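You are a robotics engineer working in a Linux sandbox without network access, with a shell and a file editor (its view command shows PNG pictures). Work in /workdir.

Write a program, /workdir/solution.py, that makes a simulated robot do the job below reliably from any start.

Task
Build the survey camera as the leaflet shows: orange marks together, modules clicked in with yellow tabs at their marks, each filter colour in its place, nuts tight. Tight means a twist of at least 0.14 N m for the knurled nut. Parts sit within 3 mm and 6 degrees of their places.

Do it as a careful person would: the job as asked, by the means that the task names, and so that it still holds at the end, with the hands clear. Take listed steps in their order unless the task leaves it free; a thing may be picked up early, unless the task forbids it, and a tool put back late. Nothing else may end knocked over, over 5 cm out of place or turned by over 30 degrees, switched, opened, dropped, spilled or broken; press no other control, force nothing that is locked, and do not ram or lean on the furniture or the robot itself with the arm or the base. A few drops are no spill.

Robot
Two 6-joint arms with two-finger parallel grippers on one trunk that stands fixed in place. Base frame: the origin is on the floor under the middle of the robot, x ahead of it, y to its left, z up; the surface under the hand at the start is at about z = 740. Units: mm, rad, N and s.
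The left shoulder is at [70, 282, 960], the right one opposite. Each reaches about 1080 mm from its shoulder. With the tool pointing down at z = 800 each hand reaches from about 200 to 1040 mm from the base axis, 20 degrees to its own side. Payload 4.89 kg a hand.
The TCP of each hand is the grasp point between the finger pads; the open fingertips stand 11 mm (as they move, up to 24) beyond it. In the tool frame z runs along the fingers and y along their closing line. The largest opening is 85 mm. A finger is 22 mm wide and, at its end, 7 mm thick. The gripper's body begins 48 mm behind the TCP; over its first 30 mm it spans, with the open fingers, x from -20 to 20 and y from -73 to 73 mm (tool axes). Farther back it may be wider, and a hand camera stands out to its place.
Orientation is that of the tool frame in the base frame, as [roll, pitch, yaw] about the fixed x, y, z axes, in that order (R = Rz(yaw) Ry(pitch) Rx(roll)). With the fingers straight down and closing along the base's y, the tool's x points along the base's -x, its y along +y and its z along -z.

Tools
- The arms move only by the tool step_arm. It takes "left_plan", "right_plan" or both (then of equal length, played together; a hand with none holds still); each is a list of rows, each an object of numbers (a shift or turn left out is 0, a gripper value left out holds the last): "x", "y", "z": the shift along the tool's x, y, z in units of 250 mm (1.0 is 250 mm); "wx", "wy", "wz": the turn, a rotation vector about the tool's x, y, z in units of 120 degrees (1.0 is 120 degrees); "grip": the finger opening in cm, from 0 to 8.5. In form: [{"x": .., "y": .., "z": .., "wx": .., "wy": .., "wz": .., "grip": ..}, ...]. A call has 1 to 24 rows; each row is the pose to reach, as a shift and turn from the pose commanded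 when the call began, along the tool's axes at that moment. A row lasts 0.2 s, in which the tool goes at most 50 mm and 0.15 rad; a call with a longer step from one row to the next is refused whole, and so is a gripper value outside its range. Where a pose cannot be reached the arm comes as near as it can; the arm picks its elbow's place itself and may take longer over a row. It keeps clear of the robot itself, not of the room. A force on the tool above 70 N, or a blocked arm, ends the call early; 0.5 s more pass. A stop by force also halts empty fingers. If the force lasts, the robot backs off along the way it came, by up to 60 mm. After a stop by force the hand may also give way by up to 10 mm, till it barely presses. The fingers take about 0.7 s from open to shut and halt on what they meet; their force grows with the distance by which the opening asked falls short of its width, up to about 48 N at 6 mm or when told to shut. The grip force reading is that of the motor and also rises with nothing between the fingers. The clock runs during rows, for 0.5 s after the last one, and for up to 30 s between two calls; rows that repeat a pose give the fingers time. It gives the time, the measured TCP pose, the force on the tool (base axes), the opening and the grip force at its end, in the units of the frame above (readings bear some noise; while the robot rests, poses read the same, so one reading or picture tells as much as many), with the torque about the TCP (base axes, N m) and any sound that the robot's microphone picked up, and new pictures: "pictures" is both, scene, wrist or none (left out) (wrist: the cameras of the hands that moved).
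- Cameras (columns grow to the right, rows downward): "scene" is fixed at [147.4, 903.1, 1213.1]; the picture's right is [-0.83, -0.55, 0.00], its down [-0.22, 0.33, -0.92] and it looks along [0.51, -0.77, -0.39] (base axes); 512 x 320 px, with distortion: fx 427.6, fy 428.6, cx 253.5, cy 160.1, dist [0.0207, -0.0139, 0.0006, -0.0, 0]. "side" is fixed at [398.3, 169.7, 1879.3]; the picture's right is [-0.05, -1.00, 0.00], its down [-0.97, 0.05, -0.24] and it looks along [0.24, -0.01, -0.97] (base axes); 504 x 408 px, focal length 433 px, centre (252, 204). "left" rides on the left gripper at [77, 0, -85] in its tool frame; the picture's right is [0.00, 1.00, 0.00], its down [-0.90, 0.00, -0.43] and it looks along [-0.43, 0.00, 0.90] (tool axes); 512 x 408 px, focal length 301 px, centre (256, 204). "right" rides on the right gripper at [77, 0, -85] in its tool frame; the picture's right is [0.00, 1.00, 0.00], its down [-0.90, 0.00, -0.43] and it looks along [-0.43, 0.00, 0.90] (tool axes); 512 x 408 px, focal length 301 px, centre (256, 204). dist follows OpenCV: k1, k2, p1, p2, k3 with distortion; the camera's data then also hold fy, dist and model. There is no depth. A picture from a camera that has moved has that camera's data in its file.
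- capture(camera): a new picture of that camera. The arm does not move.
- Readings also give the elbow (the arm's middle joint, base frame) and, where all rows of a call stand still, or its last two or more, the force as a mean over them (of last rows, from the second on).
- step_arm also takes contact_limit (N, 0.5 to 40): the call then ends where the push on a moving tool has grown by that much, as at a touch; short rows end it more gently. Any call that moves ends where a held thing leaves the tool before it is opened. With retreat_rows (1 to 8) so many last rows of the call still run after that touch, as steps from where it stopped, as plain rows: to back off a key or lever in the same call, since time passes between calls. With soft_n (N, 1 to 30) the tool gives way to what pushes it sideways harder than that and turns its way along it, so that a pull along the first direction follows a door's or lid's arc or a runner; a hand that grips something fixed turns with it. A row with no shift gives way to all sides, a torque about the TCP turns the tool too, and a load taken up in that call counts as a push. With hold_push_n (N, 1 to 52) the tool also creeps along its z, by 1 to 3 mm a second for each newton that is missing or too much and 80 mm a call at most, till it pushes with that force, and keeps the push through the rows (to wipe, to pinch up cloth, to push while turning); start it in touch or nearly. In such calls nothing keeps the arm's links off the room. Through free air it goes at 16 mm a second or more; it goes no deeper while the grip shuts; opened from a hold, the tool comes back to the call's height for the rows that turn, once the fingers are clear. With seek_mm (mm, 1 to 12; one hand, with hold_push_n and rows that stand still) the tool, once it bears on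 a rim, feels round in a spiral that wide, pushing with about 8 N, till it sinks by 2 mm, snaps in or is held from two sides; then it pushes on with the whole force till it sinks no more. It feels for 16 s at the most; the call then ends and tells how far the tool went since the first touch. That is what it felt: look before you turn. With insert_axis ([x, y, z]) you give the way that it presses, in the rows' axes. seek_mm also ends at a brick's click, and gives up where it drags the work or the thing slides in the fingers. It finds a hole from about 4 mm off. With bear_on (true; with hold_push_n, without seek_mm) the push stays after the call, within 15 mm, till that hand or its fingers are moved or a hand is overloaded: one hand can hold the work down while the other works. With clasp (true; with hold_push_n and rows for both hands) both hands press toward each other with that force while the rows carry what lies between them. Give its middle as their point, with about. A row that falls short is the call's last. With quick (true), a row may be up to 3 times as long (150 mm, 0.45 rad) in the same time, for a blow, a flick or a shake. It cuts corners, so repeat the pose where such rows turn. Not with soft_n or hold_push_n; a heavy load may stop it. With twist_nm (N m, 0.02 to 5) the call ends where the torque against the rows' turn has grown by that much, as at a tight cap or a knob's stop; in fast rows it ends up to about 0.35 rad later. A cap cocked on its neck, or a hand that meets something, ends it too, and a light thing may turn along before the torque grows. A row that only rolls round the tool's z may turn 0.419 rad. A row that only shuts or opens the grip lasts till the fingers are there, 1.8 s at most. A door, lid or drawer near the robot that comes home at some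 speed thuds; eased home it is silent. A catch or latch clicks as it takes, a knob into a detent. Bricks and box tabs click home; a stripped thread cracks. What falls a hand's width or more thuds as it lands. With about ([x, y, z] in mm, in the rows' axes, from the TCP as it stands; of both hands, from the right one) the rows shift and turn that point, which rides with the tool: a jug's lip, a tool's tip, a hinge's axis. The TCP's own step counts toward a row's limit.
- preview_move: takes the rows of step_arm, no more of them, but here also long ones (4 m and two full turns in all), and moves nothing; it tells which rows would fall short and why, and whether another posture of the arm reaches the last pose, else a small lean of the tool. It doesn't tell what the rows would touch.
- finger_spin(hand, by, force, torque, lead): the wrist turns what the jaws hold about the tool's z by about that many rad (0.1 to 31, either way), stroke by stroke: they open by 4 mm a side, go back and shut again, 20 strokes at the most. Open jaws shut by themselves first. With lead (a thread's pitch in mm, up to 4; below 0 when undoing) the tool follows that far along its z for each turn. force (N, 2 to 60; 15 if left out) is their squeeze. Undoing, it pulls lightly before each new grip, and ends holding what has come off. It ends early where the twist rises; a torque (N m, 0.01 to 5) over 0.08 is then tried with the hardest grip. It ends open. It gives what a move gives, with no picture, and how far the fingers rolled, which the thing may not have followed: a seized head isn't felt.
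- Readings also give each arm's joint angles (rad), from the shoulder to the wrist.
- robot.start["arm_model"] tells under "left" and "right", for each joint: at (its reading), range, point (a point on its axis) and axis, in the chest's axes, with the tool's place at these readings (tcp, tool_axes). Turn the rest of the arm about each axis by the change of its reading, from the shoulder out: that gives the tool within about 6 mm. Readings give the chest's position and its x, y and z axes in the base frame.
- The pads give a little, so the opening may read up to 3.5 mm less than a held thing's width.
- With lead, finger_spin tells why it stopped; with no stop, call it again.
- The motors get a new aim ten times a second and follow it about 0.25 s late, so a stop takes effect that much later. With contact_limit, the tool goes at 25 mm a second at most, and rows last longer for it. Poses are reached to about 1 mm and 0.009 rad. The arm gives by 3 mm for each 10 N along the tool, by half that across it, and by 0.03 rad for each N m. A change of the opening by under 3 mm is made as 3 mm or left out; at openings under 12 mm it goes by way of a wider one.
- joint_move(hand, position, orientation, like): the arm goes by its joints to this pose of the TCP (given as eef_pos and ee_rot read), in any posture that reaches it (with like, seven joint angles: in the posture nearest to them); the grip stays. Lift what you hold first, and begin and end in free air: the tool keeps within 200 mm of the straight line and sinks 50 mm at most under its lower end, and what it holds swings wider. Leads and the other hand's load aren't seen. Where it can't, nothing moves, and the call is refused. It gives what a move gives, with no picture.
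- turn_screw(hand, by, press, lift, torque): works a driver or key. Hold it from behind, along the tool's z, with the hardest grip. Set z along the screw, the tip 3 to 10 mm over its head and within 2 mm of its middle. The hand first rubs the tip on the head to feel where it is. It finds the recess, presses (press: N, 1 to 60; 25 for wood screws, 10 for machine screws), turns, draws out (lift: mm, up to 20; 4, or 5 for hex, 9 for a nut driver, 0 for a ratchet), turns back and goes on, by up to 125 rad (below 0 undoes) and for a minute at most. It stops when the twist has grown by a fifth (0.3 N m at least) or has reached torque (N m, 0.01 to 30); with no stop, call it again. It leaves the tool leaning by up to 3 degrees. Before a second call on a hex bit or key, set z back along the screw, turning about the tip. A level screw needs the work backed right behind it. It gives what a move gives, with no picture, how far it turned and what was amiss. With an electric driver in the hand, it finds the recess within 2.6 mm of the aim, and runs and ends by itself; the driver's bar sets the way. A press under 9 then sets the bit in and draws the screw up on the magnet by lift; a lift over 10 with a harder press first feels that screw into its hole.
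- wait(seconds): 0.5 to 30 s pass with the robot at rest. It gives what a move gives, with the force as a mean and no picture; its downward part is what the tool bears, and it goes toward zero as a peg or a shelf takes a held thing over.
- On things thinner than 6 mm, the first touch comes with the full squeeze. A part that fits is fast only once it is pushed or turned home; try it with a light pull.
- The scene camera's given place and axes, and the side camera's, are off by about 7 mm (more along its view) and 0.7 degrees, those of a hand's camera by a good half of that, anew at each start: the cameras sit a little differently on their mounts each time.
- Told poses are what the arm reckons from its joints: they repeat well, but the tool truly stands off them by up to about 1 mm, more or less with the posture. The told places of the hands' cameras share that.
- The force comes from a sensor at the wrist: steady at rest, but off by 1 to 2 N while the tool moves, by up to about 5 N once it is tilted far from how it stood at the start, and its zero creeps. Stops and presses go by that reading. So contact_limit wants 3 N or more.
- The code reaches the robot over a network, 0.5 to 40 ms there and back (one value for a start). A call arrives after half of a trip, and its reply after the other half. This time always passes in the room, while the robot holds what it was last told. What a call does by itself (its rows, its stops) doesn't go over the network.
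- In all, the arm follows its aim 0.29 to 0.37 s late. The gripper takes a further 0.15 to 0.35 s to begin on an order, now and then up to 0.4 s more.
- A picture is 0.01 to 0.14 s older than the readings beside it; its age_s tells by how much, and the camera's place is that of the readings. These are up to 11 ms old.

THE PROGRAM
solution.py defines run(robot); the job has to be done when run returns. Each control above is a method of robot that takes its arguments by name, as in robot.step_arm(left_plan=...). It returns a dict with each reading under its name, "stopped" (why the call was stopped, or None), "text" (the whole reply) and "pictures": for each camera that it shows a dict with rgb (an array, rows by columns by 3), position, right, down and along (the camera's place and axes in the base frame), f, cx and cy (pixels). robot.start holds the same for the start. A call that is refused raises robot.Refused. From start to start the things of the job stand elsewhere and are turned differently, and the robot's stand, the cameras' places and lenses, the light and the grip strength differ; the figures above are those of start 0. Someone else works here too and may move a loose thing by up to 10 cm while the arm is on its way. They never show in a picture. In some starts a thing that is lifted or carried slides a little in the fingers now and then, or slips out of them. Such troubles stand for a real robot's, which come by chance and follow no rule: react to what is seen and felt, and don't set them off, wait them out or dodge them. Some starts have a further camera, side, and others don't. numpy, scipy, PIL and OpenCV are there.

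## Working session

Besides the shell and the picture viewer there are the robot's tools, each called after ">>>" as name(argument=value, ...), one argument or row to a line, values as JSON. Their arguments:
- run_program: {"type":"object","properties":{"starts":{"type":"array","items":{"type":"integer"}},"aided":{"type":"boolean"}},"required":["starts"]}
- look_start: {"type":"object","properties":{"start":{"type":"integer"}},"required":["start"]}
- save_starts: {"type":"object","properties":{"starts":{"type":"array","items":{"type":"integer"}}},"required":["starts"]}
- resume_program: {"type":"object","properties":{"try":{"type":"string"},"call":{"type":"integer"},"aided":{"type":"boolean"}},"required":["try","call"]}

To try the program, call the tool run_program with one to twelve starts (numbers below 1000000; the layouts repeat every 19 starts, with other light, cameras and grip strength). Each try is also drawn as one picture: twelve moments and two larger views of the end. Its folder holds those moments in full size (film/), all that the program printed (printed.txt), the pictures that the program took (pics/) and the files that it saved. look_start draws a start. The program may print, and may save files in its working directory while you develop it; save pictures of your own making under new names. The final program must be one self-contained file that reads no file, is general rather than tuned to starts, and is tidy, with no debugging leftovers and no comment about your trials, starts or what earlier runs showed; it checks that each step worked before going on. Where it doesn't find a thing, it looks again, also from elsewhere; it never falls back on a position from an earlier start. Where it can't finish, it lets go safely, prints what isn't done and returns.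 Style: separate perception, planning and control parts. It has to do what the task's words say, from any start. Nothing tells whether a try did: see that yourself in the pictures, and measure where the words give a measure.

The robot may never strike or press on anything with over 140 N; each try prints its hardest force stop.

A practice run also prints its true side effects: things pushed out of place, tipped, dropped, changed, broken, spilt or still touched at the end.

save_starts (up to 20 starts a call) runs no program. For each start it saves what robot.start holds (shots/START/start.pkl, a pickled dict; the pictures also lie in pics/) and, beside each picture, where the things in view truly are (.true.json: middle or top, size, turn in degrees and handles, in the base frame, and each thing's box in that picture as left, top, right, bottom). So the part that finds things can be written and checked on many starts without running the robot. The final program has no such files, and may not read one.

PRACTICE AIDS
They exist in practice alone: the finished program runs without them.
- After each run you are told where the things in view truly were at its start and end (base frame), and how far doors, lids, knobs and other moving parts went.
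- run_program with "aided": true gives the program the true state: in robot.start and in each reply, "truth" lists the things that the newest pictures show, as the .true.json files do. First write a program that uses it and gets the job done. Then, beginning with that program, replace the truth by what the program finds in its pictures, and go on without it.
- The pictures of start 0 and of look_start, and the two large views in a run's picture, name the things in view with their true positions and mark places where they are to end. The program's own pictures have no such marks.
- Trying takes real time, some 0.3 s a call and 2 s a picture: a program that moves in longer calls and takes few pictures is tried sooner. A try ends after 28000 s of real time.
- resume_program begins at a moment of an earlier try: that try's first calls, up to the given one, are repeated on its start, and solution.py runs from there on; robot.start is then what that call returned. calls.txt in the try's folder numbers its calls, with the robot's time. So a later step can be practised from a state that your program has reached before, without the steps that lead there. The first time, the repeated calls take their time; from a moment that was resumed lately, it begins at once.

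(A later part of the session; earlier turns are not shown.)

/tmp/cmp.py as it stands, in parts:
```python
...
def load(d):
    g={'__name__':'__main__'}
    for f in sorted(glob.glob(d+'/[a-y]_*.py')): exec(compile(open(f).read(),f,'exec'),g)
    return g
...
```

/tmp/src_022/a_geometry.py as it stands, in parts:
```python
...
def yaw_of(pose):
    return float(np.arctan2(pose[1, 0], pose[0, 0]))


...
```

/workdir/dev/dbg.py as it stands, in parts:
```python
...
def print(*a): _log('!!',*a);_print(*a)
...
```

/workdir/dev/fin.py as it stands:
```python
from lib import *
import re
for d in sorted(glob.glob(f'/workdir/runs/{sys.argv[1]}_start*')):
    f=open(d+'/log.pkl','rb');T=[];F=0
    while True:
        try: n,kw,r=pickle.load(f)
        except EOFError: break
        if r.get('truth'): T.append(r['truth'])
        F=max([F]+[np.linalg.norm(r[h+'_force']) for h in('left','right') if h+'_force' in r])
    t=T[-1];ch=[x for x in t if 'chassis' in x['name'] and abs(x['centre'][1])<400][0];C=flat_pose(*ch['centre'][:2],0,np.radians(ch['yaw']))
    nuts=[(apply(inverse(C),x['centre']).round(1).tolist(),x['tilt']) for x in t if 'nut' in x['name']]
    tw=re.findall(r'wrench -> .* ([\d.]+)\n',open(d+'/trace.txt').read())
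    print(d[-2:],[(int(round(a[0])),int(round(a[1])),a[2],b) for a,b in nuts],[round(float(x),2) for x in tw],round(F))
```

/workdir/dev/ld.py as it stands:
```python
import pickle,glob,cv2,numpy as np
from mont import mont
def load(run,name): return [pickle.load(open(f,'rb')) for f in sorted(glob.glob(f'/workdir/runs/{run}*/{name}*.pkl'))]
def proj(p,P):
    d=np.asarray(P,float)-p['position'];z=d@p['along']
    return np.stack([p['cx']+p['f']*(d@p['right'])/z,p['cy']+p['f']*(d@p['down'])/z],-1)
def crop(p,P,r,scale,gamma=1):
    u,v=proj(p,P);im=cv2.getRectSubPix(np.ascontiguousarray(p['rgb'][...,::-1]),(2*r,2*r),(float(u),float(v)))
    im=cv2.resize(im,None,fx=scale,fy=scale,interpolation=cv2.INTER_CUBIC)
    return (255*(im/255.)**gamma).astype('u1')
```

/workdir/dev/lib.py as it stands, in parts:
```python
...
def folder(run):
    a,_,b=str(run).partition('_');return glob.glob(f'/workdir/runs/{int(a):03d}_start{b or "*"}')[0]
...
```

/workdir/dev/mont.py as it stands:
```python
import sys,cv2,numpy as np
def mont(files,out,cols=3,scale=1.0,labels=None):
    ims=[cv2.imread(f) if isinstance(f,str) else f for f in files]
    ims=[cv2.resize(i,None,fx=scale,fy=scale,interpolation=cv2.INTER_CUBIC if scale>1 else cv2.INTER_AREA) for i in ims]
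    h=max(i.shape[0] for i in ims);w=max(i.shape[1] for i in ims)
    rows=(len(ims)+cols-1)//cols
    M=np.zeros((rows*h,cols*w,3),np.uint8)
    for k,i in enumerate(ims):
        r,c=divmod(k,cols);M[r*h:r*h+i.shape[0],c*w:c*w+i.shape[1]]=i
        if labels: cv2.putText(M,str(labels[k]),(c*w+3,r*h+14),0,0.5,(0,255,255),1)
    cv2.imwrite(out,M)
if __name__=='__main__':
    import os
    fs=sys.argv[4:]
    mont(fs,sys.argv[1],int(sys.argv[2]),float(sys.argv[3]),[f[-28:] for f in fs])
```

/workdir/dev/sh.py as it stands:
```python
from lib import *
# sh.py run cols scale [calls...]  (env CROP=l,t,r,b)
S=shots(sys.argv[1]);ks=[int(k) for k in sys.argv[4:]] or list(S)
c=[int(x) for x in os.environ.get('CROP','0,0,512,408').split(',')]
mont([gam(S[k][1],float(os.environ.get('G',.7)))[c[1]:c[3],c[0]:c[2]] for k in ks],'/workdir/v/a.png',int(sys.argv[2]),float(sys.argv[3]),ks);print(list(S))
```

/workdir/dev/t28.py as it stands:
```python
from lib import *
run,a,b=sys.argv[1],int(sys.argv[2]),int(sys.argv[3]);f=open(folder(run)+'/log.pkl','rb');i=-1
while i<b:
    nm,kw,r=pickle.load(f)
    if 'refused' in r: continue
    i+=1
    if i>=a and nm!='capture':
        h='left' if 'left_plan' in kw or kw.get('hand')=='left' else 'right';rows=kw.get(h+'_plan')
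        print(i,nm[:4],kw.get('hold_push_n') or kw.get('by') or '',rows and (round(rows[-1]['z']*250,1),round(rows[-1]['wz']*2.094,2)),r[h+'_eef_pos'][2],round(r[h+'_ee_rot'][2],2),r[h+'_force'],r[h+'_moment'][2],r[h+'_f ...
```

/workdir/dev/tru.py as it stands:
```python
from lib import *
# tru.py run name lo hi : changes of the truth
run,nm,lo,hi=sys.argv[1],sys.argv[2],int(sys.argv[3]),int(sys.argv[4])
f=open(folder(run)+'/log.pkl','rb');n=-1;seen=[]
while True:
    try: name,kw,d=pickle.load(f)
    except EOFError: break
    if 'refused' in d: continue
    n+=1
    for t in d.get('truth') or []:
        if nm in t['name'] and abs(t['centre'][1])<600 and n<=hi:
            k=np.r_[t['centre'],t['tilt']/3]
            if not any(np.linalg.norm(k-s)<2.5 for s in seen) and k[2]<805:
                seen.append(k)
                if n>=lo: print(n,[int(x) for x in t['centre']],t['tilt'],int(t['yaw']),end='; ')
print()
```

```bash
cd /workdir; cat src/d_plan.py
```

```text
# ======================================================================================
# Planning: what the arms reach, and the ways there
# ======================================================================================

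LEFT, RIGHT = 1, -1
SHOULDER = np.array([60.0, 420.0, 960.0])    # of the left arm, on its upright axis
WRIST_OFFSET = 133.0                         # from the plane of the arm's links, toward the other arm
STRETCH_LIMIT = 811.0                        # from shoulder to wrist; the arm is straight at 817
UPRIGHT_REACH = 895.0                        # from the shoulder's axis, with the fingers straight down
LEANING_REACH = 170.0                        # how much farther a leaning tool gets
WRIST_RANGE = np.radians(160)
PARKED = np.array([450.0, 480.0, 1000.0])    # the left hand; the right one mirrors it
MEETING = np.array([540.0, 60.0, 1150.0])    # where it holds a part up for the other hand
HOVER = 62.0                                 # parts are looked at and carried from this much higher


def blend(a, b, share):
    return make_pose(a[:3, 3] + share * (b[:3, 3] - a[:3, 3]), a[:3, :3] @ turn(share * rotvec_between(a, b)))


def straight(a, b, step=45.0):
    """The poses from a (left out) to b."""
    count = max(np.linalg.norm(b[:3, 3] - a[:3, 3]) / step, np.linalg.norm(rotvec_between(a, b)) / 0.125)
    count = int(np.ceil(count - 1e-6))
    return [blend(a, b, (k + 1) / count) for k in range(count)]


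def wrist_of(side, tool):
    """Where the tool's axis meets the wrist, from the shoulder."""
    return apply(tool, (0, 0, -242.0)) - SHOULDER * (1, side, 1)


def azimuth(side, tool):
    """The direction of the arm's links; at this heading the wrist is in the middle of its range."""
    x, y, _ = wrist_of(side, tool)
    return np.arctan2(y, x) + side * np.arcsin(WRIST_OFFSET / max(np.hypot(x, y), 200))


def stretch(side, tool):
    """How far the arm has to span from shoulder to wrist for this tool pose."""
    across = np.r_[direction(azimuth(side, tool) + np.pi / 2), 0]
    wrist, last_link = wrist_of(side, tool), np.cross(tool[:3, 2], across)
    return float(np.linalg.norm(wrist - (wrist @ across) * across - 100 * last_link / np.linalg.norm(last_link)))


def wrist_turn(side, tool):
    return wrap(heading_of(tool) - azimuth(side, tool))


def overreach(side, places):
    """How far these places lie beyond an upright tool's reach."""
    return np.maximum(np.linalg.norm(places - SHOULDER[:2] * (1, side), axis=-1) - UPRIGHT_REACH, 0)


@functools.lru_cache(maxsize=None)
def tool_points(gap):
    """Points that fill the fingers and mark out the camera and the wrist, in the tool's frame."""
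    sections = np.array(finger_sections(gap))
    sections = np.vstack([sections, (sections[1:] + sections[:-1]) / 2])
    fingers = [(x, side * y, z) for half, inner, outer, z in sections for side in (-1, 1)
               for x in np.linspace(-half, half, 7) for y in np.linspace(inner, outer, 4)]
    camera = apply(CAMERA_ON_TOOL, list(itertools.product((-30, 0, 30), (-25, 0, 25), (0, -35))))
    return np.vstack([fingers, camera] + [ring(np.eye(4), 55, z, 12) for z in (-110, -190, -270)])


def clearance(points, obstacles, enough=25.0):
    """How far the points stay from the discs, beside or above them."""
    low, high = points.min(axis=0) - enough - 16, points.max(axis=0) + enough + 16
    near = obstacles[np.all((obstacles[:, :2] > low[:2]) & (obstacles[:, :2] < high[:2]), axis=1)
                     & (obstacles[:, 3] > low[2] + 16)]
    points = points[points[:, 2] < near[:, 3].max(initial=0) + enough]
    beside = cdist(points[:, :2], near[:, :2]) - near[:, 2]
    return float(np.maximum(beside, points[:, 2:] - near[:, 3]).min(initial=enough))


def sweep(side, a, b, step):
    """The poses from a (left out) to b, turning the way that the wrist allows."""
    start, end = (azimuth(side, tool) + wrist_turn(side, tool) for tool in (a, b))
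    a_plain, b_plain = (make_pose(tool[:3, 3], turn(-UP * heading) @ tool[:3, :3])
                        for tool, heading in ((a, start), (b, end)))
    spin = abs(end - start) + np.linalg.norm(rotvec_between(a_plain, b_plain))
    count = int(np.ceil(max(1, np.linalg.norm(b[:3, 3] - a[:3, 3]) / step, spin / 0.12)))
    poses = []
    for share in np.arange(1, count + 1) / count:
        plain = blend(a_plain, b_plain, share)
        poses.append(make_pose(plain[:3, 3], turn(UP * (start + share * (end - start))) @ plain[:3, :3]))
    return poses


def drawn_back(scene, side, tool, points):
    """The tool's pose, taken toward the arm till it is in reach and the points on it clear the leaflet."""
    for _ in range(30):
        if stretch(side, tool) < STRETCH_LIMIT and clearance(apply(tool, points), scene.fixtures) > 8:
            break
        tool = shifted(tool, np.r_[-4 * direction(azimuth(side, tool)), 0])
    return tool


def route(scene, side, start, end, points, step):
    """The way over everything on the bench, for a tool with these points riding on it."""
    def over(tool):
        return raised(tool, max(0.0, level - apply(tool, points)[:, 2].min()))

    level = max([scene.bench_z + HOVER - 2] + [part.discs()[:, 3].max() + 10 for part in scene.loose if part.stray])
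    across = [drawn_back(scene, side, over(tool), points)
              for tool in sweep(side, over(start), over(end), 0.9 * step)[:-1]]
    corners = [start, over(start), *across, over(end), end]
    return [pose for a, b in zip(corners, corners[1:]) for pose in straight(a, b, step)] + [end]


def parking(side):
    return tool_pose(PARKED * (1, side, 1), 0.0)


def upending(side):
    """The way by which a hand comes to point straight up: its tips swing inward past the forearm."""
    meeting = MEETING * (1, side, 1)
    heading = azimuth(side, tool_pose(meeting, 0.0))
    outward, down = np.r_[direction(heading), 0], tool_pose((0, 0, 0), heading + side * np.pi / 2)
    return [make_pose(meeting - 200 * np.sin(angle) * outward, turn(angle * np.cross(UP, outward)) @ down[:3, :3])
            for angle in np.linspace(0, np.pi, 37)]


def overhead(side, tool):
    """The way from the parking place to a pose high up: first up, then across."""
    start = parking(side)
    corner = raised(start, tool[2, 3] - start[2, 3])
    return [start] + straight(start, corner) + sweep(side, corner, tool, 35.0)


def hovering(tool):
    """Where the tool comes from to reach a pose: from as nearly above as the fingers' faces allow."""
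    way = UP - tool[2, 1] * tool[:3, 1]
    return shifted(tool, HOVER * way / np.linalg.norm(way))


def viewpoint(side, point, distance, heading=0.0, tilt=0.0, aside=0.0):
    """A tool pose from which the camera sees the point, aside mm off the picture's middle.
    The tool leans as far as it takes to reach."""
    x, y, _ = point - SHOULDER * (1, side, 1)
    axis = np.array([y, -x, 0]) / np.hypot(x, y)
    for lean in np.radians(np.arange(0, 41, 4)):
        tool = make_pose(rotation=turn(axis * lean)) @ tool_pose((0, 0, 0), heading, tilt)
        tool = shifted(tool, point - apply(tool @ CAMERA_ON_TOOL, (aside, 0, distance)))
        if stretch(side, tool) < STRETCH_LIMIT - 15:
            break
    return tool


# ======================================================================================
# Planning: how to take a part, and where to put it
# ======================================================================================

YAWS = np.radians(np.arange(0, 360, 15))
TILTS = np.radians([0] + [sign * tilt for tilt in range(6, 43, 6) for sign in (1, -1)])
ANY_TILTS = np.radians([sign * tilt for tilt in (*range(10, 91, 10), *range(120, 161, 10)) for sign in (1, -1)])
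FITTING_TILTS = {NUT: 1, MODULE: 13}    # degrees by which the tool may lean on them as they go in
DRAG_EFFORT = 20.0
SPIN_START = np.radians(75)    # of the wrist, which leaves room for the strokes that run a nut down


@dataclass(frozen=True)
class Stance:
    """A part's pose with the fingers round it, how wide they may open there, and what that costs."""
    pose: np.ndarray
    gap: float
    cost: float


@dataclass(frozen=True)
class Move:
    """One hand takes a part and leaves it elsewhere. hold is the tool's pose in the part's frame;
    step is the step of the leaflet that this does, if any."""
    side: int
    part: Part
    grip: Grip
    hold: np.ndarray
    pick: Stance
    place: Stance
    cost: float
    step: Step = None


def hold_of(grip, heading, tilt):
    point = (grip.x, grip.y, grip.tips + (0 if grip.beyond else 11 * abs(np.sin(tilt))))
    return tool_pose(point, heading, tilt) @ make_pose((grip.aside, 0, grip.beyond - tip_reach(grip.width)))


def pinches(part):
    """Ways to pinch a small fallen part from above, however it lies, as (grip, hold)."""
    points, middle = apply(part.pose, part.skin.points[:800]), apply(part.pose, UP * part.kind.height / 2)
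    for heading, tilt, aside, depth in itertools.product(YAWS, (0, -0.3, 0.3), (0, -6, 6), (4, 0, -3)):
        tips = tool_pose(middle, heading, tilt) @ make_pose((aside, 0, depth))
        x, y, z = apply(inverse(tips), points).T
        across = y[(np.abs(x) < 11) & (z < 0)]
        grip = Grip(0, 0, 0, round(np.ptp(across)), None, 120 + 4 * abs(aside) - 10 * depth, True, beyond=1.0)
        yield grip, inverse(part.pose) @ tips @ make_pose((0, across.min() + grip.width / 2, -tip_reach(grip.width)))


def holds_for(part, step):
    """The ways to hold a part, as (grip, hold)."""
    holds = list(pinches(part)) if part.stray and not part.kind.long else []
    most_tilt = 45 if part.stray else FITTING_TILTS.get(step and step.kind, 25)
    for grip in part.kind.grips:
        if (step and grip.makeshift) or (grip.beyond and not part.stray):
            continue
        tilts = ANY_TILTS if grip.beyond else TILTS[np.abs(TILTS) < np.radians(most_tilt)]
        headings = [0.0] if part.kind.round else YAWS if grip.heading is None else grip.heading + np.array([0, np.pi])
        holds += [(grip, hold_of(grip, heading, tilt)) for tilt in tilts for heading in headings]
    return holds


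def turned_round(pose):
    return [pose @ flat_pose(0, 0, 0, yaw) for yaw in YAWS]


def slant_limit(tool):
    """How far the tool may slant; less where that lowers the camera."""
    return np.radians(45 if tool[2, 0] >= 0 else 34)


def landing(kind, grip, hold):
    """The pose, from its upright one, in which a part is let go: leaning as far as the tool can't,
    with neither the part nor the fingers in the ground."""
    if not grip.beyond:
        return np.eye(4)
    axis = np.cross(UP, hold[:3, 2])
    pose = make_pose(rotation=turn(axis / (np.linalg.norm(axis) + 1e-9) * max(slant_of(hold) - slant_limit(hold), 0)))
    points = np.vstack([hull_of(kind, pose), apply(pose @ hold, tool_points(grip.width))])
    return raised(pose, -points[:, 2].min())


def best_stance(side, poses, grip, hold, obstacles, wrist=0.0):
    """The best of these poses of a part for the hand to hold it in, or None."""
    best = None
    for pose in poses:
        tool = pose @ hold
        if slant_of(tool) > slant_limit(tool) + 0.01:
            continue
        span, twist = stretch(side, hovering(tool)), wrist_turn(side, tool)
        if span > STRETCH_LIMIT or abs(twist) > WRIST_RANGE:
            continue
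        for room, strain in ((13.0, 0.0), (7.0, 12.0)):
            gap = max(grip.width + room, 15.0)
            cost = strain + 100 * slant_of(tool) + 5 * abs(twist - wrist) + 0.5 * max(span - 790, 0)
            if best is None or cost < best.cost:
                free = clearance(apply(tool, tool_points(gap)), obstacles)
                cost += 8 * max(6 - free, 0)
                if free > 1.0 and (best is None or cost < best.cost):
                    best = Stance(pose, gap, cost)
    return best


def picks_for(scene, part, step, wrist):
    """The ways to take a part, as (the least that the move can cost, side, grip, hold, stance), in that order."""
    floor = [(*part.place, 150, scene.ground_z(part.place))] if part.stray else np.empty((0, 4))
    obstacles, picks = np.vstack([scene.obstacles(without=[part]), floor]), []
    for (grip, hold), side in itertools.product(holds_for(part, step), (LEFT, RIGHT)):
        sources = turned_round(part.pose) if part.kind.round and grip.tips else [part.pose]
        pick = best_stance(side, sources, grip, hold, obstacles, wrist)
        if pick:
            lean = max(slant_of(hold) - slant_limit(hold), 0)
            picks.append((grip.drawback + pick.cost + 100 * slant_of(hold) + 150 * lean, side, grip, hold, pick))
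    return sorted(picks, key=lambda item: item[0])


def plan_move(scene, part, places, step=None):
    """The best way to take a part to one of the places, each a list of poses; the first ones are
    preferred. Where taking it has failed before, chance has a say, so that the next try differs."""
    obstacles = scene.obstacles(without=[part])
    chance, doubt = np.random.default_rng(len(scene.misses)), min(scene.misses_at(part.place), 3)
    wrist = SPIN_START if step and step.kind is NUT else 0.0
    best = None
    for least, side, grip, hold, pick in picks_for(scene, part, step, doubt * chance.uniform(-0.7, 0.7)):
        let_go = landing(part.kind, grip, hold)
        least += 20 * doubt * chance.random()
        for rank, poses in enumerate(places):
            if best and best.cost <= least + 8 * rank:
                break
            place = best_stance(side, [pose @ let_go for pose in poses], grip, hold, obstacles, wrist)
            cost = place and least + 8 * rank + place.cost - 100 * slant_of(let_go @ hold)
            if place and (best is None or cost < best.cost):
                best = Move(side, part, grip, hold, pick, place, cost, step)
    return best


def amended(scene, move, part):
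    """The move, for its part as seen anew; None if that asks for a new plan."""
    yaw = yaw_of(move.pick.pose if part.kind.round else part.pose)
    pose = flat_pose(*part.pose[:3, 3], yaw)
    alike = apart(pose, move.pick.pose) < 10 and abs(yaw_between(pose, move.pick.pose)) < 0.35
    pick = alike and best_stance(move.side, [pose], move.grip, move.hold, scene.obstacles(without=[part]))
    return replace(move, part=part, pick=pick) if pick else None


def next_steps(scene):
    """The steps that may come next: those left of the leaflet's first unfinished kind."""
    return [step for step in scene.steps_left if step.kind is scene.steps_left[0].kind]


def parts_for(scene, step):
    return [part for part in scene.loose if part.kind is step.kind and part.colour == step.colour]


def plan_fitting(scene, busy_side):
    """The best move that does a next step, or None."""
    moves = []
    for step in next_steps(scene):
        seat = step.seat(scene.assembly.pose)
        moves += [plan_move(scene, part, [turned_round(seat) if step.kind.round else [seat]], step)
                  for part in parts_for(scene, step) if not part.stray]
        if any(moves) and not step.colour:
            break

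    def cost(move):
        return move.cost + 10 * (move.side != busy_side) + 60 * scene.misses_at(move.part.place)

    return min(filter(None, moves), key=cost, default=None)


def free_places(scene, part, keep_out=(), least=0.0):
    """Some places on open bench or tray, at least so far from the part, each as the poses in which
    it fits there. Near and roomy places, and those that both arms reach, come first."""
    grid, body = scene.grid, np.array(part.kind.body)
    free = np.uint8(np.maximum(scene.bench_room, scene.tray_room) > 6)
    for x, y, radius, _ in (*scene.obstacles(without=[part]), *keep_out):
        cv2.circle(free, tuple(int(n) for n in grid.cell((x, y))[::-1]), round(radius / grid.step), 0, -1)
    room = ndimage.distance_transform_edt(free) * grid.step
    places = grid.points(0.0)[::7, ::7, :2][room[::7, ::7] > 20]
    distances = np.linalg.norm(places - part.place, axis=1)
    rooms = np.array([np.min(room[grid.cell(places[:, None] + apply(pose, body[:, :3])[:, :2])] - body[:, 2], axis=1)
                      for pose in turned_round(np.eye(4))]).T
    costs = (distances + 8 * np.maximum(30 - rooms.max(axis=1), 0)
             + 4 * (overreach(LEFT, places + (15, 0)) + overreach(RIGHT, places + (15, 0))))
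    fitting = rooms > np.clip(rooms.max(axis=1, keepdims=True) - 8, 8, 25)
    handy = np.linalg.norm(places - scene.assembly.place, axis=1) < STATION - 200
    usable = fitting.any(axis=1) & (distances >= least) & handy
    order = [k for k in np.argsort(costs) if usable[k]][:150]
    return [[flat_pose(*places[k], scene.ground_z(places[k]), yaw) for yaw in YAWS[fitting[k]]]
            for k in order[::len(order) // 12 + 1]]


def plan_relocation(scene, part, keep_out=(), least=0.0):
    """A move that takes a part to a free place at least so far off, or None."""
    return plan_move(scene, part, free_places(scene, part, keep_out, least))


def resting_places(scene, move):
    """Where the part of a move that failed can be put down: where it came from, or elsewhere."""
    obstacles = scene.obstacles()
    if not move.part.stray and clearance(hull_of(move.part.kind, move.pick.pose, 0.0), obstacles) > 0:
        yield move.pick
    let_go = landing(move.part.kind, move.grip, move.hold)
    for poses in free_places(scene, move.part):
        stance = best_stance(move.side, [pose @ let_go for pose in poses], move.grip, move.hold, obstacles)
        if stance:
            yield stance


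def urgent_strays(scene):
    """The stray parts that are needed next or are in the way."""
    return [part for part in scene.loose if part.stray
            and (part.kind is next_steps(scene)[0].kind or part.kind.long or part.overlaps(scene.assembly))]


def plan_rescue(scene):
    """A move that stands a stray part on a free place, or at least lays it there."""
    return next(filter(None, (plan_relocation(scene, part, least=30.0) for part in urgent_strays(scene))), None)


def handover(scene, part, side):
    """Two moves that turn a round part over: this hand holds it up by its foot, and the other
    takes it from there, crosswise, to a free place. None if they can't."""
    kind, obstacles = part.kind, scene.obstacles(without=[part])
    foot, head = (replace(kind.grips[0], tips=tips + 0.7) for tips in (kind.height - kind.waist, kind.waist))
    foot_hold, head_hold = hold_of(foot, 0, 0), hold_of(head, 0, 0)
    x, y, _ = apply(part.pose, UP * kind.height / 2)
    pick = best_stance(side, turned_round(flat_pose(x, y, scene.ground_z((x, y)))), foot, foot_hold, obstacles)
    places = (best_stance(-side, poses, head, head_hold, obstacles) for poses in free_places(scene, part))
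    place = pick and next(filter(None, places), None)
    if place is None:
        return None
    way = upending(side)
    held_up = way[-1] @ inverse(foot_hold)
    upright = flat_pose(*apply(held_up, UP * kind.height), azimuth(side, way[0]))
    return (Move(side, part, foot, foot_hold, pick, Stance(held_up, pick.gap, 0.0), pick.cost),
            Move(-side, replace(part, pose=upright, stray=False), head, head_hold,
                 Stance(upright, head.width + 13, 0.0), place, place.cost))


def plan_turnover(scene):
    """The handover for a cup or nut that stands on its head on open ground, which one hand
    alone can't put right."""
    parts = [part for part in urgent_strays(scene)
             if part.kind.waist and lean_of(part.pose) > 2.9 and scene.misses_at(part.place) < 2
             and abs(part.pose[2, 3] - part.kind.height - scene.ground_z(part.place)) < 3]
    pairs = filter(None, (handover(scene, part, side) for part in parts for side in (LEFT, RIGHT)))
    return min(pairs, key=lambda pair: pair[0].cost + pair[1].cost, default=None)


def plan_easing(scene):
    """A move that eases the next step: it brings its part nearer, or takes a neighbour away."""
    parts = [part for step in next_steps(scene) for part in parts_for(scene, step)]
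    neighbours = [other for part in parts for other in scene.loose
                  if not other.kind.long and 0 < apart(part.pose, other.pose) < part.kind.radius + 45]
    return next(filter(None, (plan_relocation(scene, part, least=40.0) for part in parts + neighbours)), None)


def beside(chassis, part):
    """How far a part's middle lies outside the walls of the chassis at this pose."""
    return float(np.max(np.abs(apply(inverse(chassis), part.pose[:3, 3])[:2]) - (83, 53)))


def awkwardness(scene, pose):
    """How badly the arms reach the seats that are left, and the strays beside the chassis, with
    the chassis at this pose."""
    left = scene.steps_left
    seats = apply(pose, [(step.x, step.y, 0) for step in left])[:, :2]
    beyond = np.array([overreach(LEFT, seats), overreach(RIGHT, seats)])
    by_both = beyond.max(axis=0) * [step.kind is not NUT for step in left]
    crowding = sum(4 * max(40 - beside(pose, part), 0) for part in urgent_strays(scene)
                   if beside(scene.assembly.pose, part) > 0)
    return float(np.sum(5 * beyond.min(axis=0) + 4 * (by_both > 0) + 0.1 * by_both)) + crowding


def plan_drag(scene):
    """A move that slides the assembly to where the arms reach it better, or that first clears
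    a small part out of its way; None if it is best left where it is."""
    start = scene.assembly.pose
    outline = rectangle(166, 106, 10, 8, 2)[0]
    outline = np.c_[outline, np.zeros(len(outline))]
    small = [part for part in scene.loose if not part.kind.long]
    fixed = scene.obstacles(without=small + [scene.assembly])

    def room_of(pose):
        points = apply(pose, outline)
        return min(scene.bench_room[scene.grid.cell(points)].min() + 2, clearance(points, fixed))

    best_cost, best = awkwardness(scene, start), None
    if best_cost < DRAG_EFFORT:
        return None
    targets = [flat_pose(*start[:3, 3] + (dx, dy, 0), yaw_of(start) + np.radians(degrees))
               for dx in range(0, -301, -10) for dy in range(-100, 101, 10) for degrees in (0, -12, 12, -24, 24)]
    efforts = [DRAG_EFFORT + 0.1 * apart(start, pose) + 25 * abs(yaw_between(start, pose)) + awkwardness(scene, pose)
               for pose in targets]
    least_room = min(room_of(start), 8.0) - 1
    for index in np.argsort(efforts):
        if efforts[index] >= best_cost:
            break
        way = straight(start, targets[index], 12.0)
        if not way or any(room_of(pose) < least_room for pose in way[::-1]):
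            continue
        swept = np.vstack([replace(scene.assembly, pose=pose).discs() for pose in way])
        in_the_way = [part for part in small if clearance(part.pose[None, :3, 3], swept, 50.0) < part.kind.radius + 14
                      and not (part.stray and all(beside(pose, part) > beside(start, part) - 1 for pose in way))]
        cost = efforts[index] + 12 * len(in_the_way) + max(20 - room_of(way[-1]), 0)
        if cost < best_cost:
            move = (plan_relocation(scene, in_the_way[0], swept) if in_the_way
                    else plan_move(scene, scene.assembly, [[targets[index]]]))
            if move:
                best_cost, best = cost, move
    return best
```

```bash
cd /workdir/dev; python3 t28.py 22_84 712 736 | cut -c1-130; python3 tru.py 22_84 cover 700 760 | cut -c1-900; cat r1.py; ls; python3 fin.py 022; grep -h wrench ../runs/022_*/trace.txt | cut -c1-110 | head -60
```

```text
712 step  (73.7, 0.63) 879.7 2.51 [-0.4, -0.3, 0.8] -0.05 27.2  
713 step  (-0.0, -0.0) 879.7 2.51 [-0.1, -0.3, 0.7] -0.05 27.2  
714 step  (61.0, 0.0) 817.7 2.51 [-0.5, -0.7, 0.8] -0.06 27.2  
715 step  (0.0, 0.0) 817.6 2.52 [-0.9, -1.6, 0.7] -0.06 15.3  
716 step  (-60.5, 0.0) 880.3 2.52 [-0.5, -0.9, -0.8] -0.09 15.3  
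717 step  (36.5, -2.2) 853.7 -1.57 [-0.7, -1.2, -0.5] -0.03 15.0  
718 step  (55.7, 0.0) 829.3 -1.57 [-0.8, -0.5, -0.4] -0.04 15.3  stopped in row 8 (right hand): the force
719 step  (-62.0, 0.0) 892.0 -1.57 [-0.4, -0.7, -1.0] -0.06 15.3  
720 step  (37.3, -0.0) 854.5 -1.57 [-0.4, -0.6, -0.4] -0.04 15.3  
721 step  (56.5, 0.0) 827.7 -1.56 [0.6, -0.4, -1.0] 0.0 15.3  stopped in row 8 (right hand): the force
722 step  (-26.3, -0.25) 854.2 -1.32 [0.2, 0.4, -0.3] -0.04 15.3  
723 step  (56.2, 0.0) 830.0 -1.32 [-0.2, -0.4, -1.5] -0.03 15.0  stopped in row 8 (right hand): the force
724 step  (-24.0, 1.56) 853.7 -2.87 [-0.5, -1.0, -1.2] -0.04 15.0  
725 step  (55.7, 0.0) 830.3 -2.87 [0.2, -0.8, -0.6] -0.04 15.0  stopped in row 8 (right hand): the force
726 step  (-23.8, 0.27) 854.7 3.14 [-0.5, 0.2, -0.7] -0.05 15.0  
727 step  (56.7, 0.0) 829.4 3.14 [-0.3, -0.1, -0.7] -0.02 15.0  stopped in row 8 (right hand): the force
728 step  (-62.0, 0.0) 891.2 3.14 [0.3, -0.4, -1.7] -0.06 15.0  
729 step  (37.3, -1.57) 853.8 -1.57 [0.2, -0.5, -0.2] -0.04 15.0  
730 step  (55.8, 0.0) 835.3 -1.57 [-0.6, -0.6, 0.1] -0.04 15.3  stopped in row 7 (right hand): the force
731 step  (-18.8, -0.26) 853.8 -1.31 [0.2, -0.2, -0.9] -0.05 15.3  
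732 step  (55.8, 0.0) 837.8 -1.31 [0.2, -0.6, -0.4] -0.05 15.0  stopped in row 6 (right hand): the force
733 step  (-16.1, 1.57) 854.3 -2.87 [-0.7, -0.3, -0.6] -0.05 15.0  
734 step  (56.3, 0.0) 836.0 -2.87 [-0.4, -0.2, -0.7] -0.03 15.0  stopped in row 7 (right hand): the force
735 step  (-18.0, 0.27) 854.9 3.14 [-0.9, -0.6, -0.6] -0.06 15.0  
736 step  (56.9, 0.0) 833.9 3.14 [-0.6, -0.2, -1.0] -0.05 15.3  stopped in row 7 (right hand): the force
718 [812, -74, 796] 2 -90; 723 [784, -88, 797] 2 -75; 725 [853, -74, 797] 1 -165; 727 [867, -102, 796] 1 -180; 739 [812, -75, 801] 2 -90; 754 [869, -114, 781] 15 -168; 
def run(robot):
    b=Builder(_Rec(robot))
    try: b.build()
    except Exception: print(_tb.format_exc()[-700:])
    b.withdraw();_print('DONE',len(b.scene.done),b.faults,b.hand.reply['clock'])
an.py
base.py
board.npy
c1.py
cal.py
calL.npy
calR.npy
calls.py
cc.py
chas.npy
cover.npy
crop.py
dbg.py
drop.py
ed.py
fin.py
g1.py
g2.py
g3.py
g4.py
geo.py
gz.py
h1.py
hs.py
ld.py
lib.py
m0.pkl
m1.py
m2.py
m3.py
mech.py
mk.sh
mkscenes.py
mont.py
mounts.pkl
n1.py
nat.py
nutv.py
pal.py
pl.py
proto.py
r1.py
rec.py
rest.py
s1.py
s2.py
scenes.pkl
sh.py
slides.py
st.py
stack.py
stops.py
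t1.py
t10.py
t11.py
t12.py
t13.py
t14.py
t15.py
t16.py
t17.py
t18.py
t19.py
t2.py
t20.py
t21.py
t22.py
t23.py
t24.py
t25.py
t26.py
t27.py
t28.py
t3.py
t4.py
t5.py
t6.py
t7.py
t8.py
t9.py
tp.py
tr.sh
tru.py
tune.py
77 [(-72, 40, 783.0, 0)] [0.17, 0.21, 0.22, 0.2, 0.23] 37
78 [(-71, -40, 783.0, 0)] [0.2, 0.24, 0.13, 0.2, 0.22] 38
79 [(72, -40, 783.0, 0)] [0.15, 0.24, 0.21, 0.23, 0.15, 0.06, 0.22] 40
80 [(72, 41, 783.0, 0)] [0.23, 0.22, 0.2, 0.22] 39
81 [(71, 41, 783.0, 0)] [0.21, 0.22, 0.1, 0.2, 0.21] 39
82 [(-70, -42, 783.0, 0)] [0.22, 0.23, 0.21, 0.24] 40
83 [(-71, 41, 783.0, 0)] [0.1, 0.21, 0.21, 0.21, 0.21] 38
84 [(79, 69, 746.0, 0)] [] 37
85 [(-71, -42, 783.0, 0)] [0.21, 0.2, 0.23, 0.21] 39
86 [(-71, 41, 783.0, 0)] [0.2, 0.2, 0.24, 0.2] 38
#361 t775 wrench from z 805.8
#369   wrench -> (0.2, 12.0) {} z 776.9 F [-3.5, -1.2, 12.7] M [0.01, 0.15, 0.0] gap 16.7  0.16921221613491694
#372 t791 wrench from z 805.7
#379   wrench -> (0.2, 16.0) {} z 776.9 F [-5.4, -1.8, 17.1] M [0.04, 0.1, 0.23] gap 16.5  0.2099096800020051
#399 t977 wrench from z 805.7
#407   wrench -> (0.2, 12.0) {} z 778.0 F [-2.3, -2.2, 11.0] M [0.0, 0.16, 0.24] gap 16.5  0.21921931153628774
#434 t1190 wrench from z 805.2
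#439   wrench -> (0.2, 12.0) {} z 777.9 F [-1.1, -0.7, 10.7] M [0.03, 0.01, 0.25] gap 16.7  0.2007291542649101
#459 t1374 wrench from z 805.3
#469   wrench -> (0.2, 12.0) {} z 777.0 F [-5.0, 3.1, 13.0] M [-0.01, 0.02, 0.28] gap 16.5  0.2308646315036640
#405 t844 wrench from z 806.0
#413   wrench -> (0.2, 12.0) {} z 779.0 F [-1.6, -0.3, 10.7] M [-0.11, 0.22, 0.21] gap 16.8  0.200789085880993
#433 t1033 wrench from z 806.0
#443   wrench -> (0.2, 12.0) {} z 777.6 F [-3.1, -2.2, 12.7] M [-0.02, 0.14, 0.25] gap 16.5  0.239642315285673
#468 t1227 wrench from z 807.1
#476   wrench -> (0.2, 12.0) {} z 778.2 F [-1.5, 2.2, 11.6] M [0.0, 0.12, -0.04] gap 16.8  0.12974433979070366
#479 t1243 wrench from z 807.0
#486   wrench -> (0.2, 16.0) {} z 778.5 F [-3.3, 1.3, 15.8] M [0.0, 0.0, 0.23] gap 15.9  0.2002379442325314
#513 t1441 wrench from z 806.4
#521   wrench -> (0.2, 12.0) {} z 778.7 F [-3.5, 1.1, 11.9] M [0.02, 0.06, 0.22] gap 15.9  0.2203340932498711
#354 t695 wrench from z 806.2
#363   wrench -> (0.2, 12.0) {} z 778.0 F [-3.5, -2.9, 11.3] M [0.11, 0.04, 0.09] gap 17.3  0.1489409227047436
#366 t712 wrench from z 806.2
#379   wrench -> (0.2, 16.0) {} z 776.3 F [-3.8, -3.3, 16.4] M [0.06, 0.07, 0.26] gap 16.3  0.2397133667956037
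#408 t926 wrench from z 805.4
#416   wrench -> (0.2, 12.0) {} z 778.0 F [-3.0, -2.2, 12.4] M [0.02, 0.18, 0.21] gap 16.3  0.2082717877757421
#441 t1116 wrench from z 806.1
#451   wrench -> (0.2, 12.0) {} z 777.8 F [-3.1, 0.3, 11.3] M [0.09, 0.15, 0.25] gap 16.3  0.22835640360536716
#480 t1308 wrench from z 806.0
#488   wrench -> (0.2, 12.0) {} z 777.5 F [-1.2, -0.6, 12.5] M [0.16, 0.15, 0.1] gap 17.3  0.15008146930398067
#491 t1322 wrench from z 806.4
#498   wrench -> (0.2, 16.0) {} z 776.9 F [-1.8, -1.2, 15.7] M [0.16, 0.06, 0.0] gap 16.3  0.06163014873946314
#501 t1336 wrench from z 806.8
#508   wrench -> (0.2, 20.0) {} z 778.1 F [-4.8, -1.6, 20.3] M [0.01, 0.14, 0.25] gap 16.3  0.2220175127304912
#418 t884 wrench from z 806.0
#425   wrench -> (0.2, 12.0) {} z 778.5 F [-3.0, 2.6, 12.1] M [-0.02, 0.2, 0.22] gap 16.5  0.23022189331136433
#452 t1077 wrench from z 806.4
#462   wrench -> (0.2, 12.0) {} z 779.0 F [-1.9, 1.5, 12.3] M [-0.02, 0.31, 0.22] gap 16.5  0.2195048830565497
#491 t1288 wrench from z 806.4
#500   wrench -> (0.2, 12.0) {} z 779.0 F [-2.5, 1.6, 11.2] M [0.01, 0.17, 0.19] gap 16.5  0.20089527888778724
#544 t1521 wrench from z 805.5
#553   wrench -> (0.2, 12.0) {} z 779.1 F [-5.0, -3.6, 10.6] M [-0.14, 0.21, 0.22] gap 16.5  0.221806958934791
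#403 t836 wrench from z 806.9
#410   wrench -> (0.2, 12.0) {} z 779.2 F [-2.5, -1.0, 11.6] M [-0.06, 0.04, 0.19] gap 17.3  0.210251990042604
#438 t1028 wrench from z 806.8
#450   wrench -> (0.2, 12.0) {} z 778.4 F [-7.2, 4.4, 12.2] M [0.09, -0.04, 0.24] gap 16.3  0.2198210659181906
#478 t1232 wrench from z 805.7
#486   wrench -> (0.2, 12.0) {} z 777.9 F [-3.7, -1.1, 12.5] M [-0.08, 0.12, 0.03] gap 16.8  0.099283025644623
#489 t1248 wrench from z 805.6
#498   wrench -> (0.2, 16.0) {} z 777.1 F [-5.2, -1.1, 16.9] M [-0.17, -0.04, 0.23] gap 16.3  0.20090639655093
#518 t1430 wrench from z 806.7
#530   wrench -> (0.2, 12.0) {} z 778.8 F [-3.5, -1.9, 12.4] M [-0.03, 0.06, 0.22] gap 16.3  0.209662860570949
#420 t824 wrench from z 806.6
#428   wrench -> (0.2, 12.0) {} z 778.0 F [-4.1, 1.8, 12.1] M [-0.04, -0.11, 0.18] gap 16.5  0.220622738361332
#454 t1015 wrench from z 806.1
#461   wrench -> (0.2, 12.0) {} z 778.6 F [-3.7, 2.5, 11.7] M [-0.01, 0.01, 0.2] gap 16.5  0.2302023055884949
#486 t1208 wrench from z 806.6
#491   wrench -> (0.2, 12.0) {} z 779.2 F [-3.1, -1.2, 10.4] M [-0.05, 0.13, 0.2] gap 17.2  0.2110083893988470
#517 t1407 wrench from z 806.4
#526   wrench -> (0.2, 12.0) {} z 779.0 F [-2.6, -0.1, 13.1] M [-0.04, 0.09, 0.23] gap 16.5  0.240395932086087
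```

```bash
cd /workdir/dev; python3 sh.py 22_84 3 0.8 676 696 698 700 702 704 | tail -1 >/dev/null; grep -n -A25 '^#674' ../runs/022_start84/trace.txt | cut -c1-220 | head -40; python3 tru.py 22_84 chassis 640 760; cat dbg.py | head -70
```

```text
225:#674   sight -> chassis [797.65 -55.47 740.58 108.98] d3.6 s0.90 m0.77
226:#674 t1342 fit R cover [ 907.48 -327.88  748.58  -88.1 ] -> cover at (0, 0) cost 50 tilt 0 w14.5 slants 0 0 gaps 27.5 27.5
227-#676   sight -> chassis [797.64 -55.55 740.58 109.05] d0.1 s0.86 m0.58
228-#678   sight -> cover [ 907.8  -328.01  748.58  -88.01] d0.3 s1.00 m0.54
229-#682   close_on -> grip -> gap 15.0
230-#683 t1360 insert seat z 752.6
231-!! Trying again: the cover slipped from the fingers.
232-#684 t1365 take_stock (9,)
233-#702-711 hunt cover -> [ 817.14 -113.22  767.55  143.83   12.62] s0.89 stray True
234-#711   take_stock -> [('nut', 651, -25), ('nut', 706, -3), ('nut', 701, -61), ('nut', 719, -125), ('cov*', 817, -113), 445]
235-#711 t1428 relocate R cover [ 817.14 -113.22  767.55  143.83] -> [812.   -74.   740.58 -90.  ] cost 33 tilt 0 w14.5 slants 13 0 gaps 27.5 27.5
236-#715   close_on -> grip -> gap 15.3
237-!! Trying again: the place for the cover is not free.
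238-!! Trying again: the cover could not be put down.
239-!! Trying again: the cover could not be put down.
240-!! Trying again: the cover could not be put down.
241-!! Trying again: the cover slipped from the fingers.
242-#755 t1538 take_stock (14,)
243-#773-782 hunt cover -> [ 866.23 -112.55  763.35 -169.66   13.99] s0.91 stray True
244-#782   take_stock -> [('nut', 651, -25), ('nut', 706, -4), ('nut', 701, -61), ('nut', 720, -125), ('cov*', 866, -113), 445]
664 [798, -54, 763] 0 108; 

# ---- development tracing ----
_tf=open('trace.txt','w');_print=print
def _log(*a,**k): _print(*a,file=_tf,flush=True)
def print(*a): _log('!!',*a);_print(*a)
def _trace(cls,name,before=None,after=None):
    f=getattr(cls,name)
    def g(self,*a,**k):
        h=getattr(self,'hand',self)
        if before: _log(f'#{h.robot.n} t{h.reply["clock"]:.0f}',name,before(self,*a,**k),flush=True)
        r=f(self,*a,**k);h=getattr(self,'hand',self)
        if after: _log(f'#{h.robot.n}  ',name,'->',after(self,r,*a,**k),flush=True)
        return r
    setattr(cls,name,g)
def _mv(s,m): return f"{'L' if m.side>0 else 'R'} {m.part.name} {sp(m.pick.pose)[:4]} -> {m.step.name if m.step else sp(m.place.pose)[:4]} cost {m.cost:.0f} tilt {np.degrees(np.arccos(-m.hold[2,2])):.0f} w{m.grip.width} slants {np.degrees(slant_of(m.pick.pose@m.hold)):.0f} {np.degrees(slant_of(m.place.pose@m.hold)):.0f} gaps {m.pick.gap} {m.place.gap}"
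for _n in ('fit','drag','relocate'): _trace(Builder,_n,_mv)
_trace(Builder,'turn_over',lambda s,a,b:_mv(s,a)+' THEN '+_mv(s,b))
import resource as _res
_trace(Builder,'sight',None,lambda s,r,p,**k:f'{r.name} {sp(r.pose)[:4]} d{apart(r.pose,p.pose):.1f} s{r.score:.2f} m{r.mark:.2f}')
_trace(Builder,'calibrate',None,lambda s,r,side:f'{show(s.hand.mount)} z {r:.2f}')
_trace(Builder,'take_stock',lambda s,*a:a,lambda s,r,*a:[(p.name[:3]+'*'*p.stray,*p.place.round().astype(int).tolist()) for p in s.scene.loose]+[_res.getrusage(0).ru_maxrss//1024])
_hunt=Builder.hunt
def _hunt2(s,sought,views):
    sc=s.scene;n=s.hand.robot.n;k=len(sc.loose)
    st=dict(bench_z=sc.bench_z,done=[LEAFLET.index(x) for x in sc.done],A=sc.assembly.pose,loose=[(p.kind.name,p.pose,p.colour,p.stray) for p in sc.loose],misses=list(sc.misses),lost_at=dict(sc.lost_at),unsure=[(p.kind.name,p.pose,p.colour) for p in sc.unsure],bench=np.packbits(sc.bench),tray=np.packbits(sc.tray),sought=(sought.kind.name,sought.colour),mounts={h.name:h.mount for h in s.hands.values()},told=[v.told for v in views])
    try: _hunt(s,sought,views)
    finally:
        st['end']=s.hand.robot.n;_pickle.dump(st,open(f'hunt{n}.pkl','wb'))
    f=sc.loose[-1] if len(sc.loose)>k else None
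    _log(f'#{n}-{s.hand.robot.n} hunt {sought.name} ->',f and f'{sp(f.pose)} s{f.score:.2f} stray {f.stray}')
Builder.hunt=_hunt2
_trace(Hand,'close_on',None,lambda s,r,m:f'grip -> gap {s.gap}')
def _st(s,r,*a,**k): return f"{a} {k} z {s.load_z if s.load else 0:.1f} F {s.reading('force')} M {s.reading('moment')} gap {s.gap} {s.reply.get('heard','')} {r}"
for _n in ('press','spin'): _trace(Hand,_n,None,_st)
_trace(Builder,'insert',lambda s,st,seat:f'seat z {seat[2,3]:.1f}')
_trace(Builder,'confirm',lambda s,st:'',lambda s,r,st:f'{sp(s.scene.assembly.pose)} s{s.scene.assembly.score:.2f}')
_trace(Hand,'wrench',None,_st)
_trace(Hand,'wrench',lambda s,*a:f'from z {s.pose[2,3]:.1f}')
```

```bash
cd /workdir/dev; python3 - <<'E'
from lib import *
for k in (702,773):
    st=pickle.load(open(folder('22_84')+f'/hunt{k}.pkl','rb'));print(k,st['A'][:3,3],np.degrees(yaw_of(st['A'])))
E
cat lib.py | head -40
```

```text
702 [767.93141625 252.50382793 740.58299873] 179.86677870263276
773 [796.77405889 -55.79675152 740.58299873] 108.85287689674541
import glob,pickle,sys,os
for _f in sorted(glob.glob('/workdir/src/[a-y]_*.py')): exec(compile(open(_f).read(),_f,'exec'))
from mont import mont
from ld import load
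def overlay(view,items,scale=3,hidden=None,crop=True,gamma=.7,pad=10):
    im=cv2.resize((255*(view.rgb[...,::-1]/255.)**gamma).astype('u1'),None,fx=scale,fy=scale,interpolation=cv2.INTER_CUBIC);A=[]
    h=view.hidden if hidden is None else hidden
    cs,_=cv2.findContours(cv2.resize(h,None,fx=scale,fy=scale,interpolation=cv2.INTER_NEAREST),cv2.RETR_LIST,cv2.CHAIN_APPROX_SIMPLE);cv2.drawContours(im,cs,-1,(255,128,0),1)
    for edges,pose in items:
        m=match_edges(view,edges,pose,2);ok=m.found&(abs(m.misfit(pose))<.8)
        for u,o in zip(view.project(apply(pose,m.points)),ok):
            cv2.circle(im,tuple(((u+.5)*scale).astype(int).tolist()),1,(0,255,0) if o else (0,0,255),-1);A.append(u)
    if crop and A:
        lo=np.maximum((np.min(A,0)-pad)*scale,0).astype(int);hi=((np.max(A,0)+pad)*scale).astype(int);im=im[lo[1]:hi[1],lo[0]:hi[0]]
    return im
def show(m): return np.r_[m[:3,3],Rotation.from_matrix(m[:3,:3]).as_rotvec()*1000].round(2)
def sp(m): return np.r_[m[:3,3],np.degrees(yaw_of(m)),np.degrees(lean_of(m))].round(2)
np.set_printoptions(suppress=True,linewidth=200)
def folder(run):
    a,_,b=str(run).partition('_');return glob.glob(f'/workdir/runs/{int(a):03d}_start{b or "*"}')[0]
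def log(run):
    f=open(folder(run)+'/log.pkl','rb');out=[]
    while True:
        try: n,kw,d=pickle.load(f)
        except EOFError: return out
        if 'refused' in d: continue
        if d.get('pictures'): d['pictures']={k:{**p,'rgb':cv2.imdecode(p['rgb'],1)} for k,p in d['pictures'].items()}
        out.append((n,kw,d))
def shots(run):
    "call number -> (hand, picture, gap)"
    out={};gap={}
    for i,(n,kw,d) in enumerate(log(run)):
        for h in('left','right'):
            if h+'_finger_gap' in d: gap[h]=d[h+'_finger_gap']
        if n!='start':
            for k,p in (d.get('pictures') or {}).items(): out[i]=(k,p,gap.get(k))
    return out
def gam(p,g=.6): return (255*(p['rgb'][...,::-1]/255.)**g).astype('u1')
```

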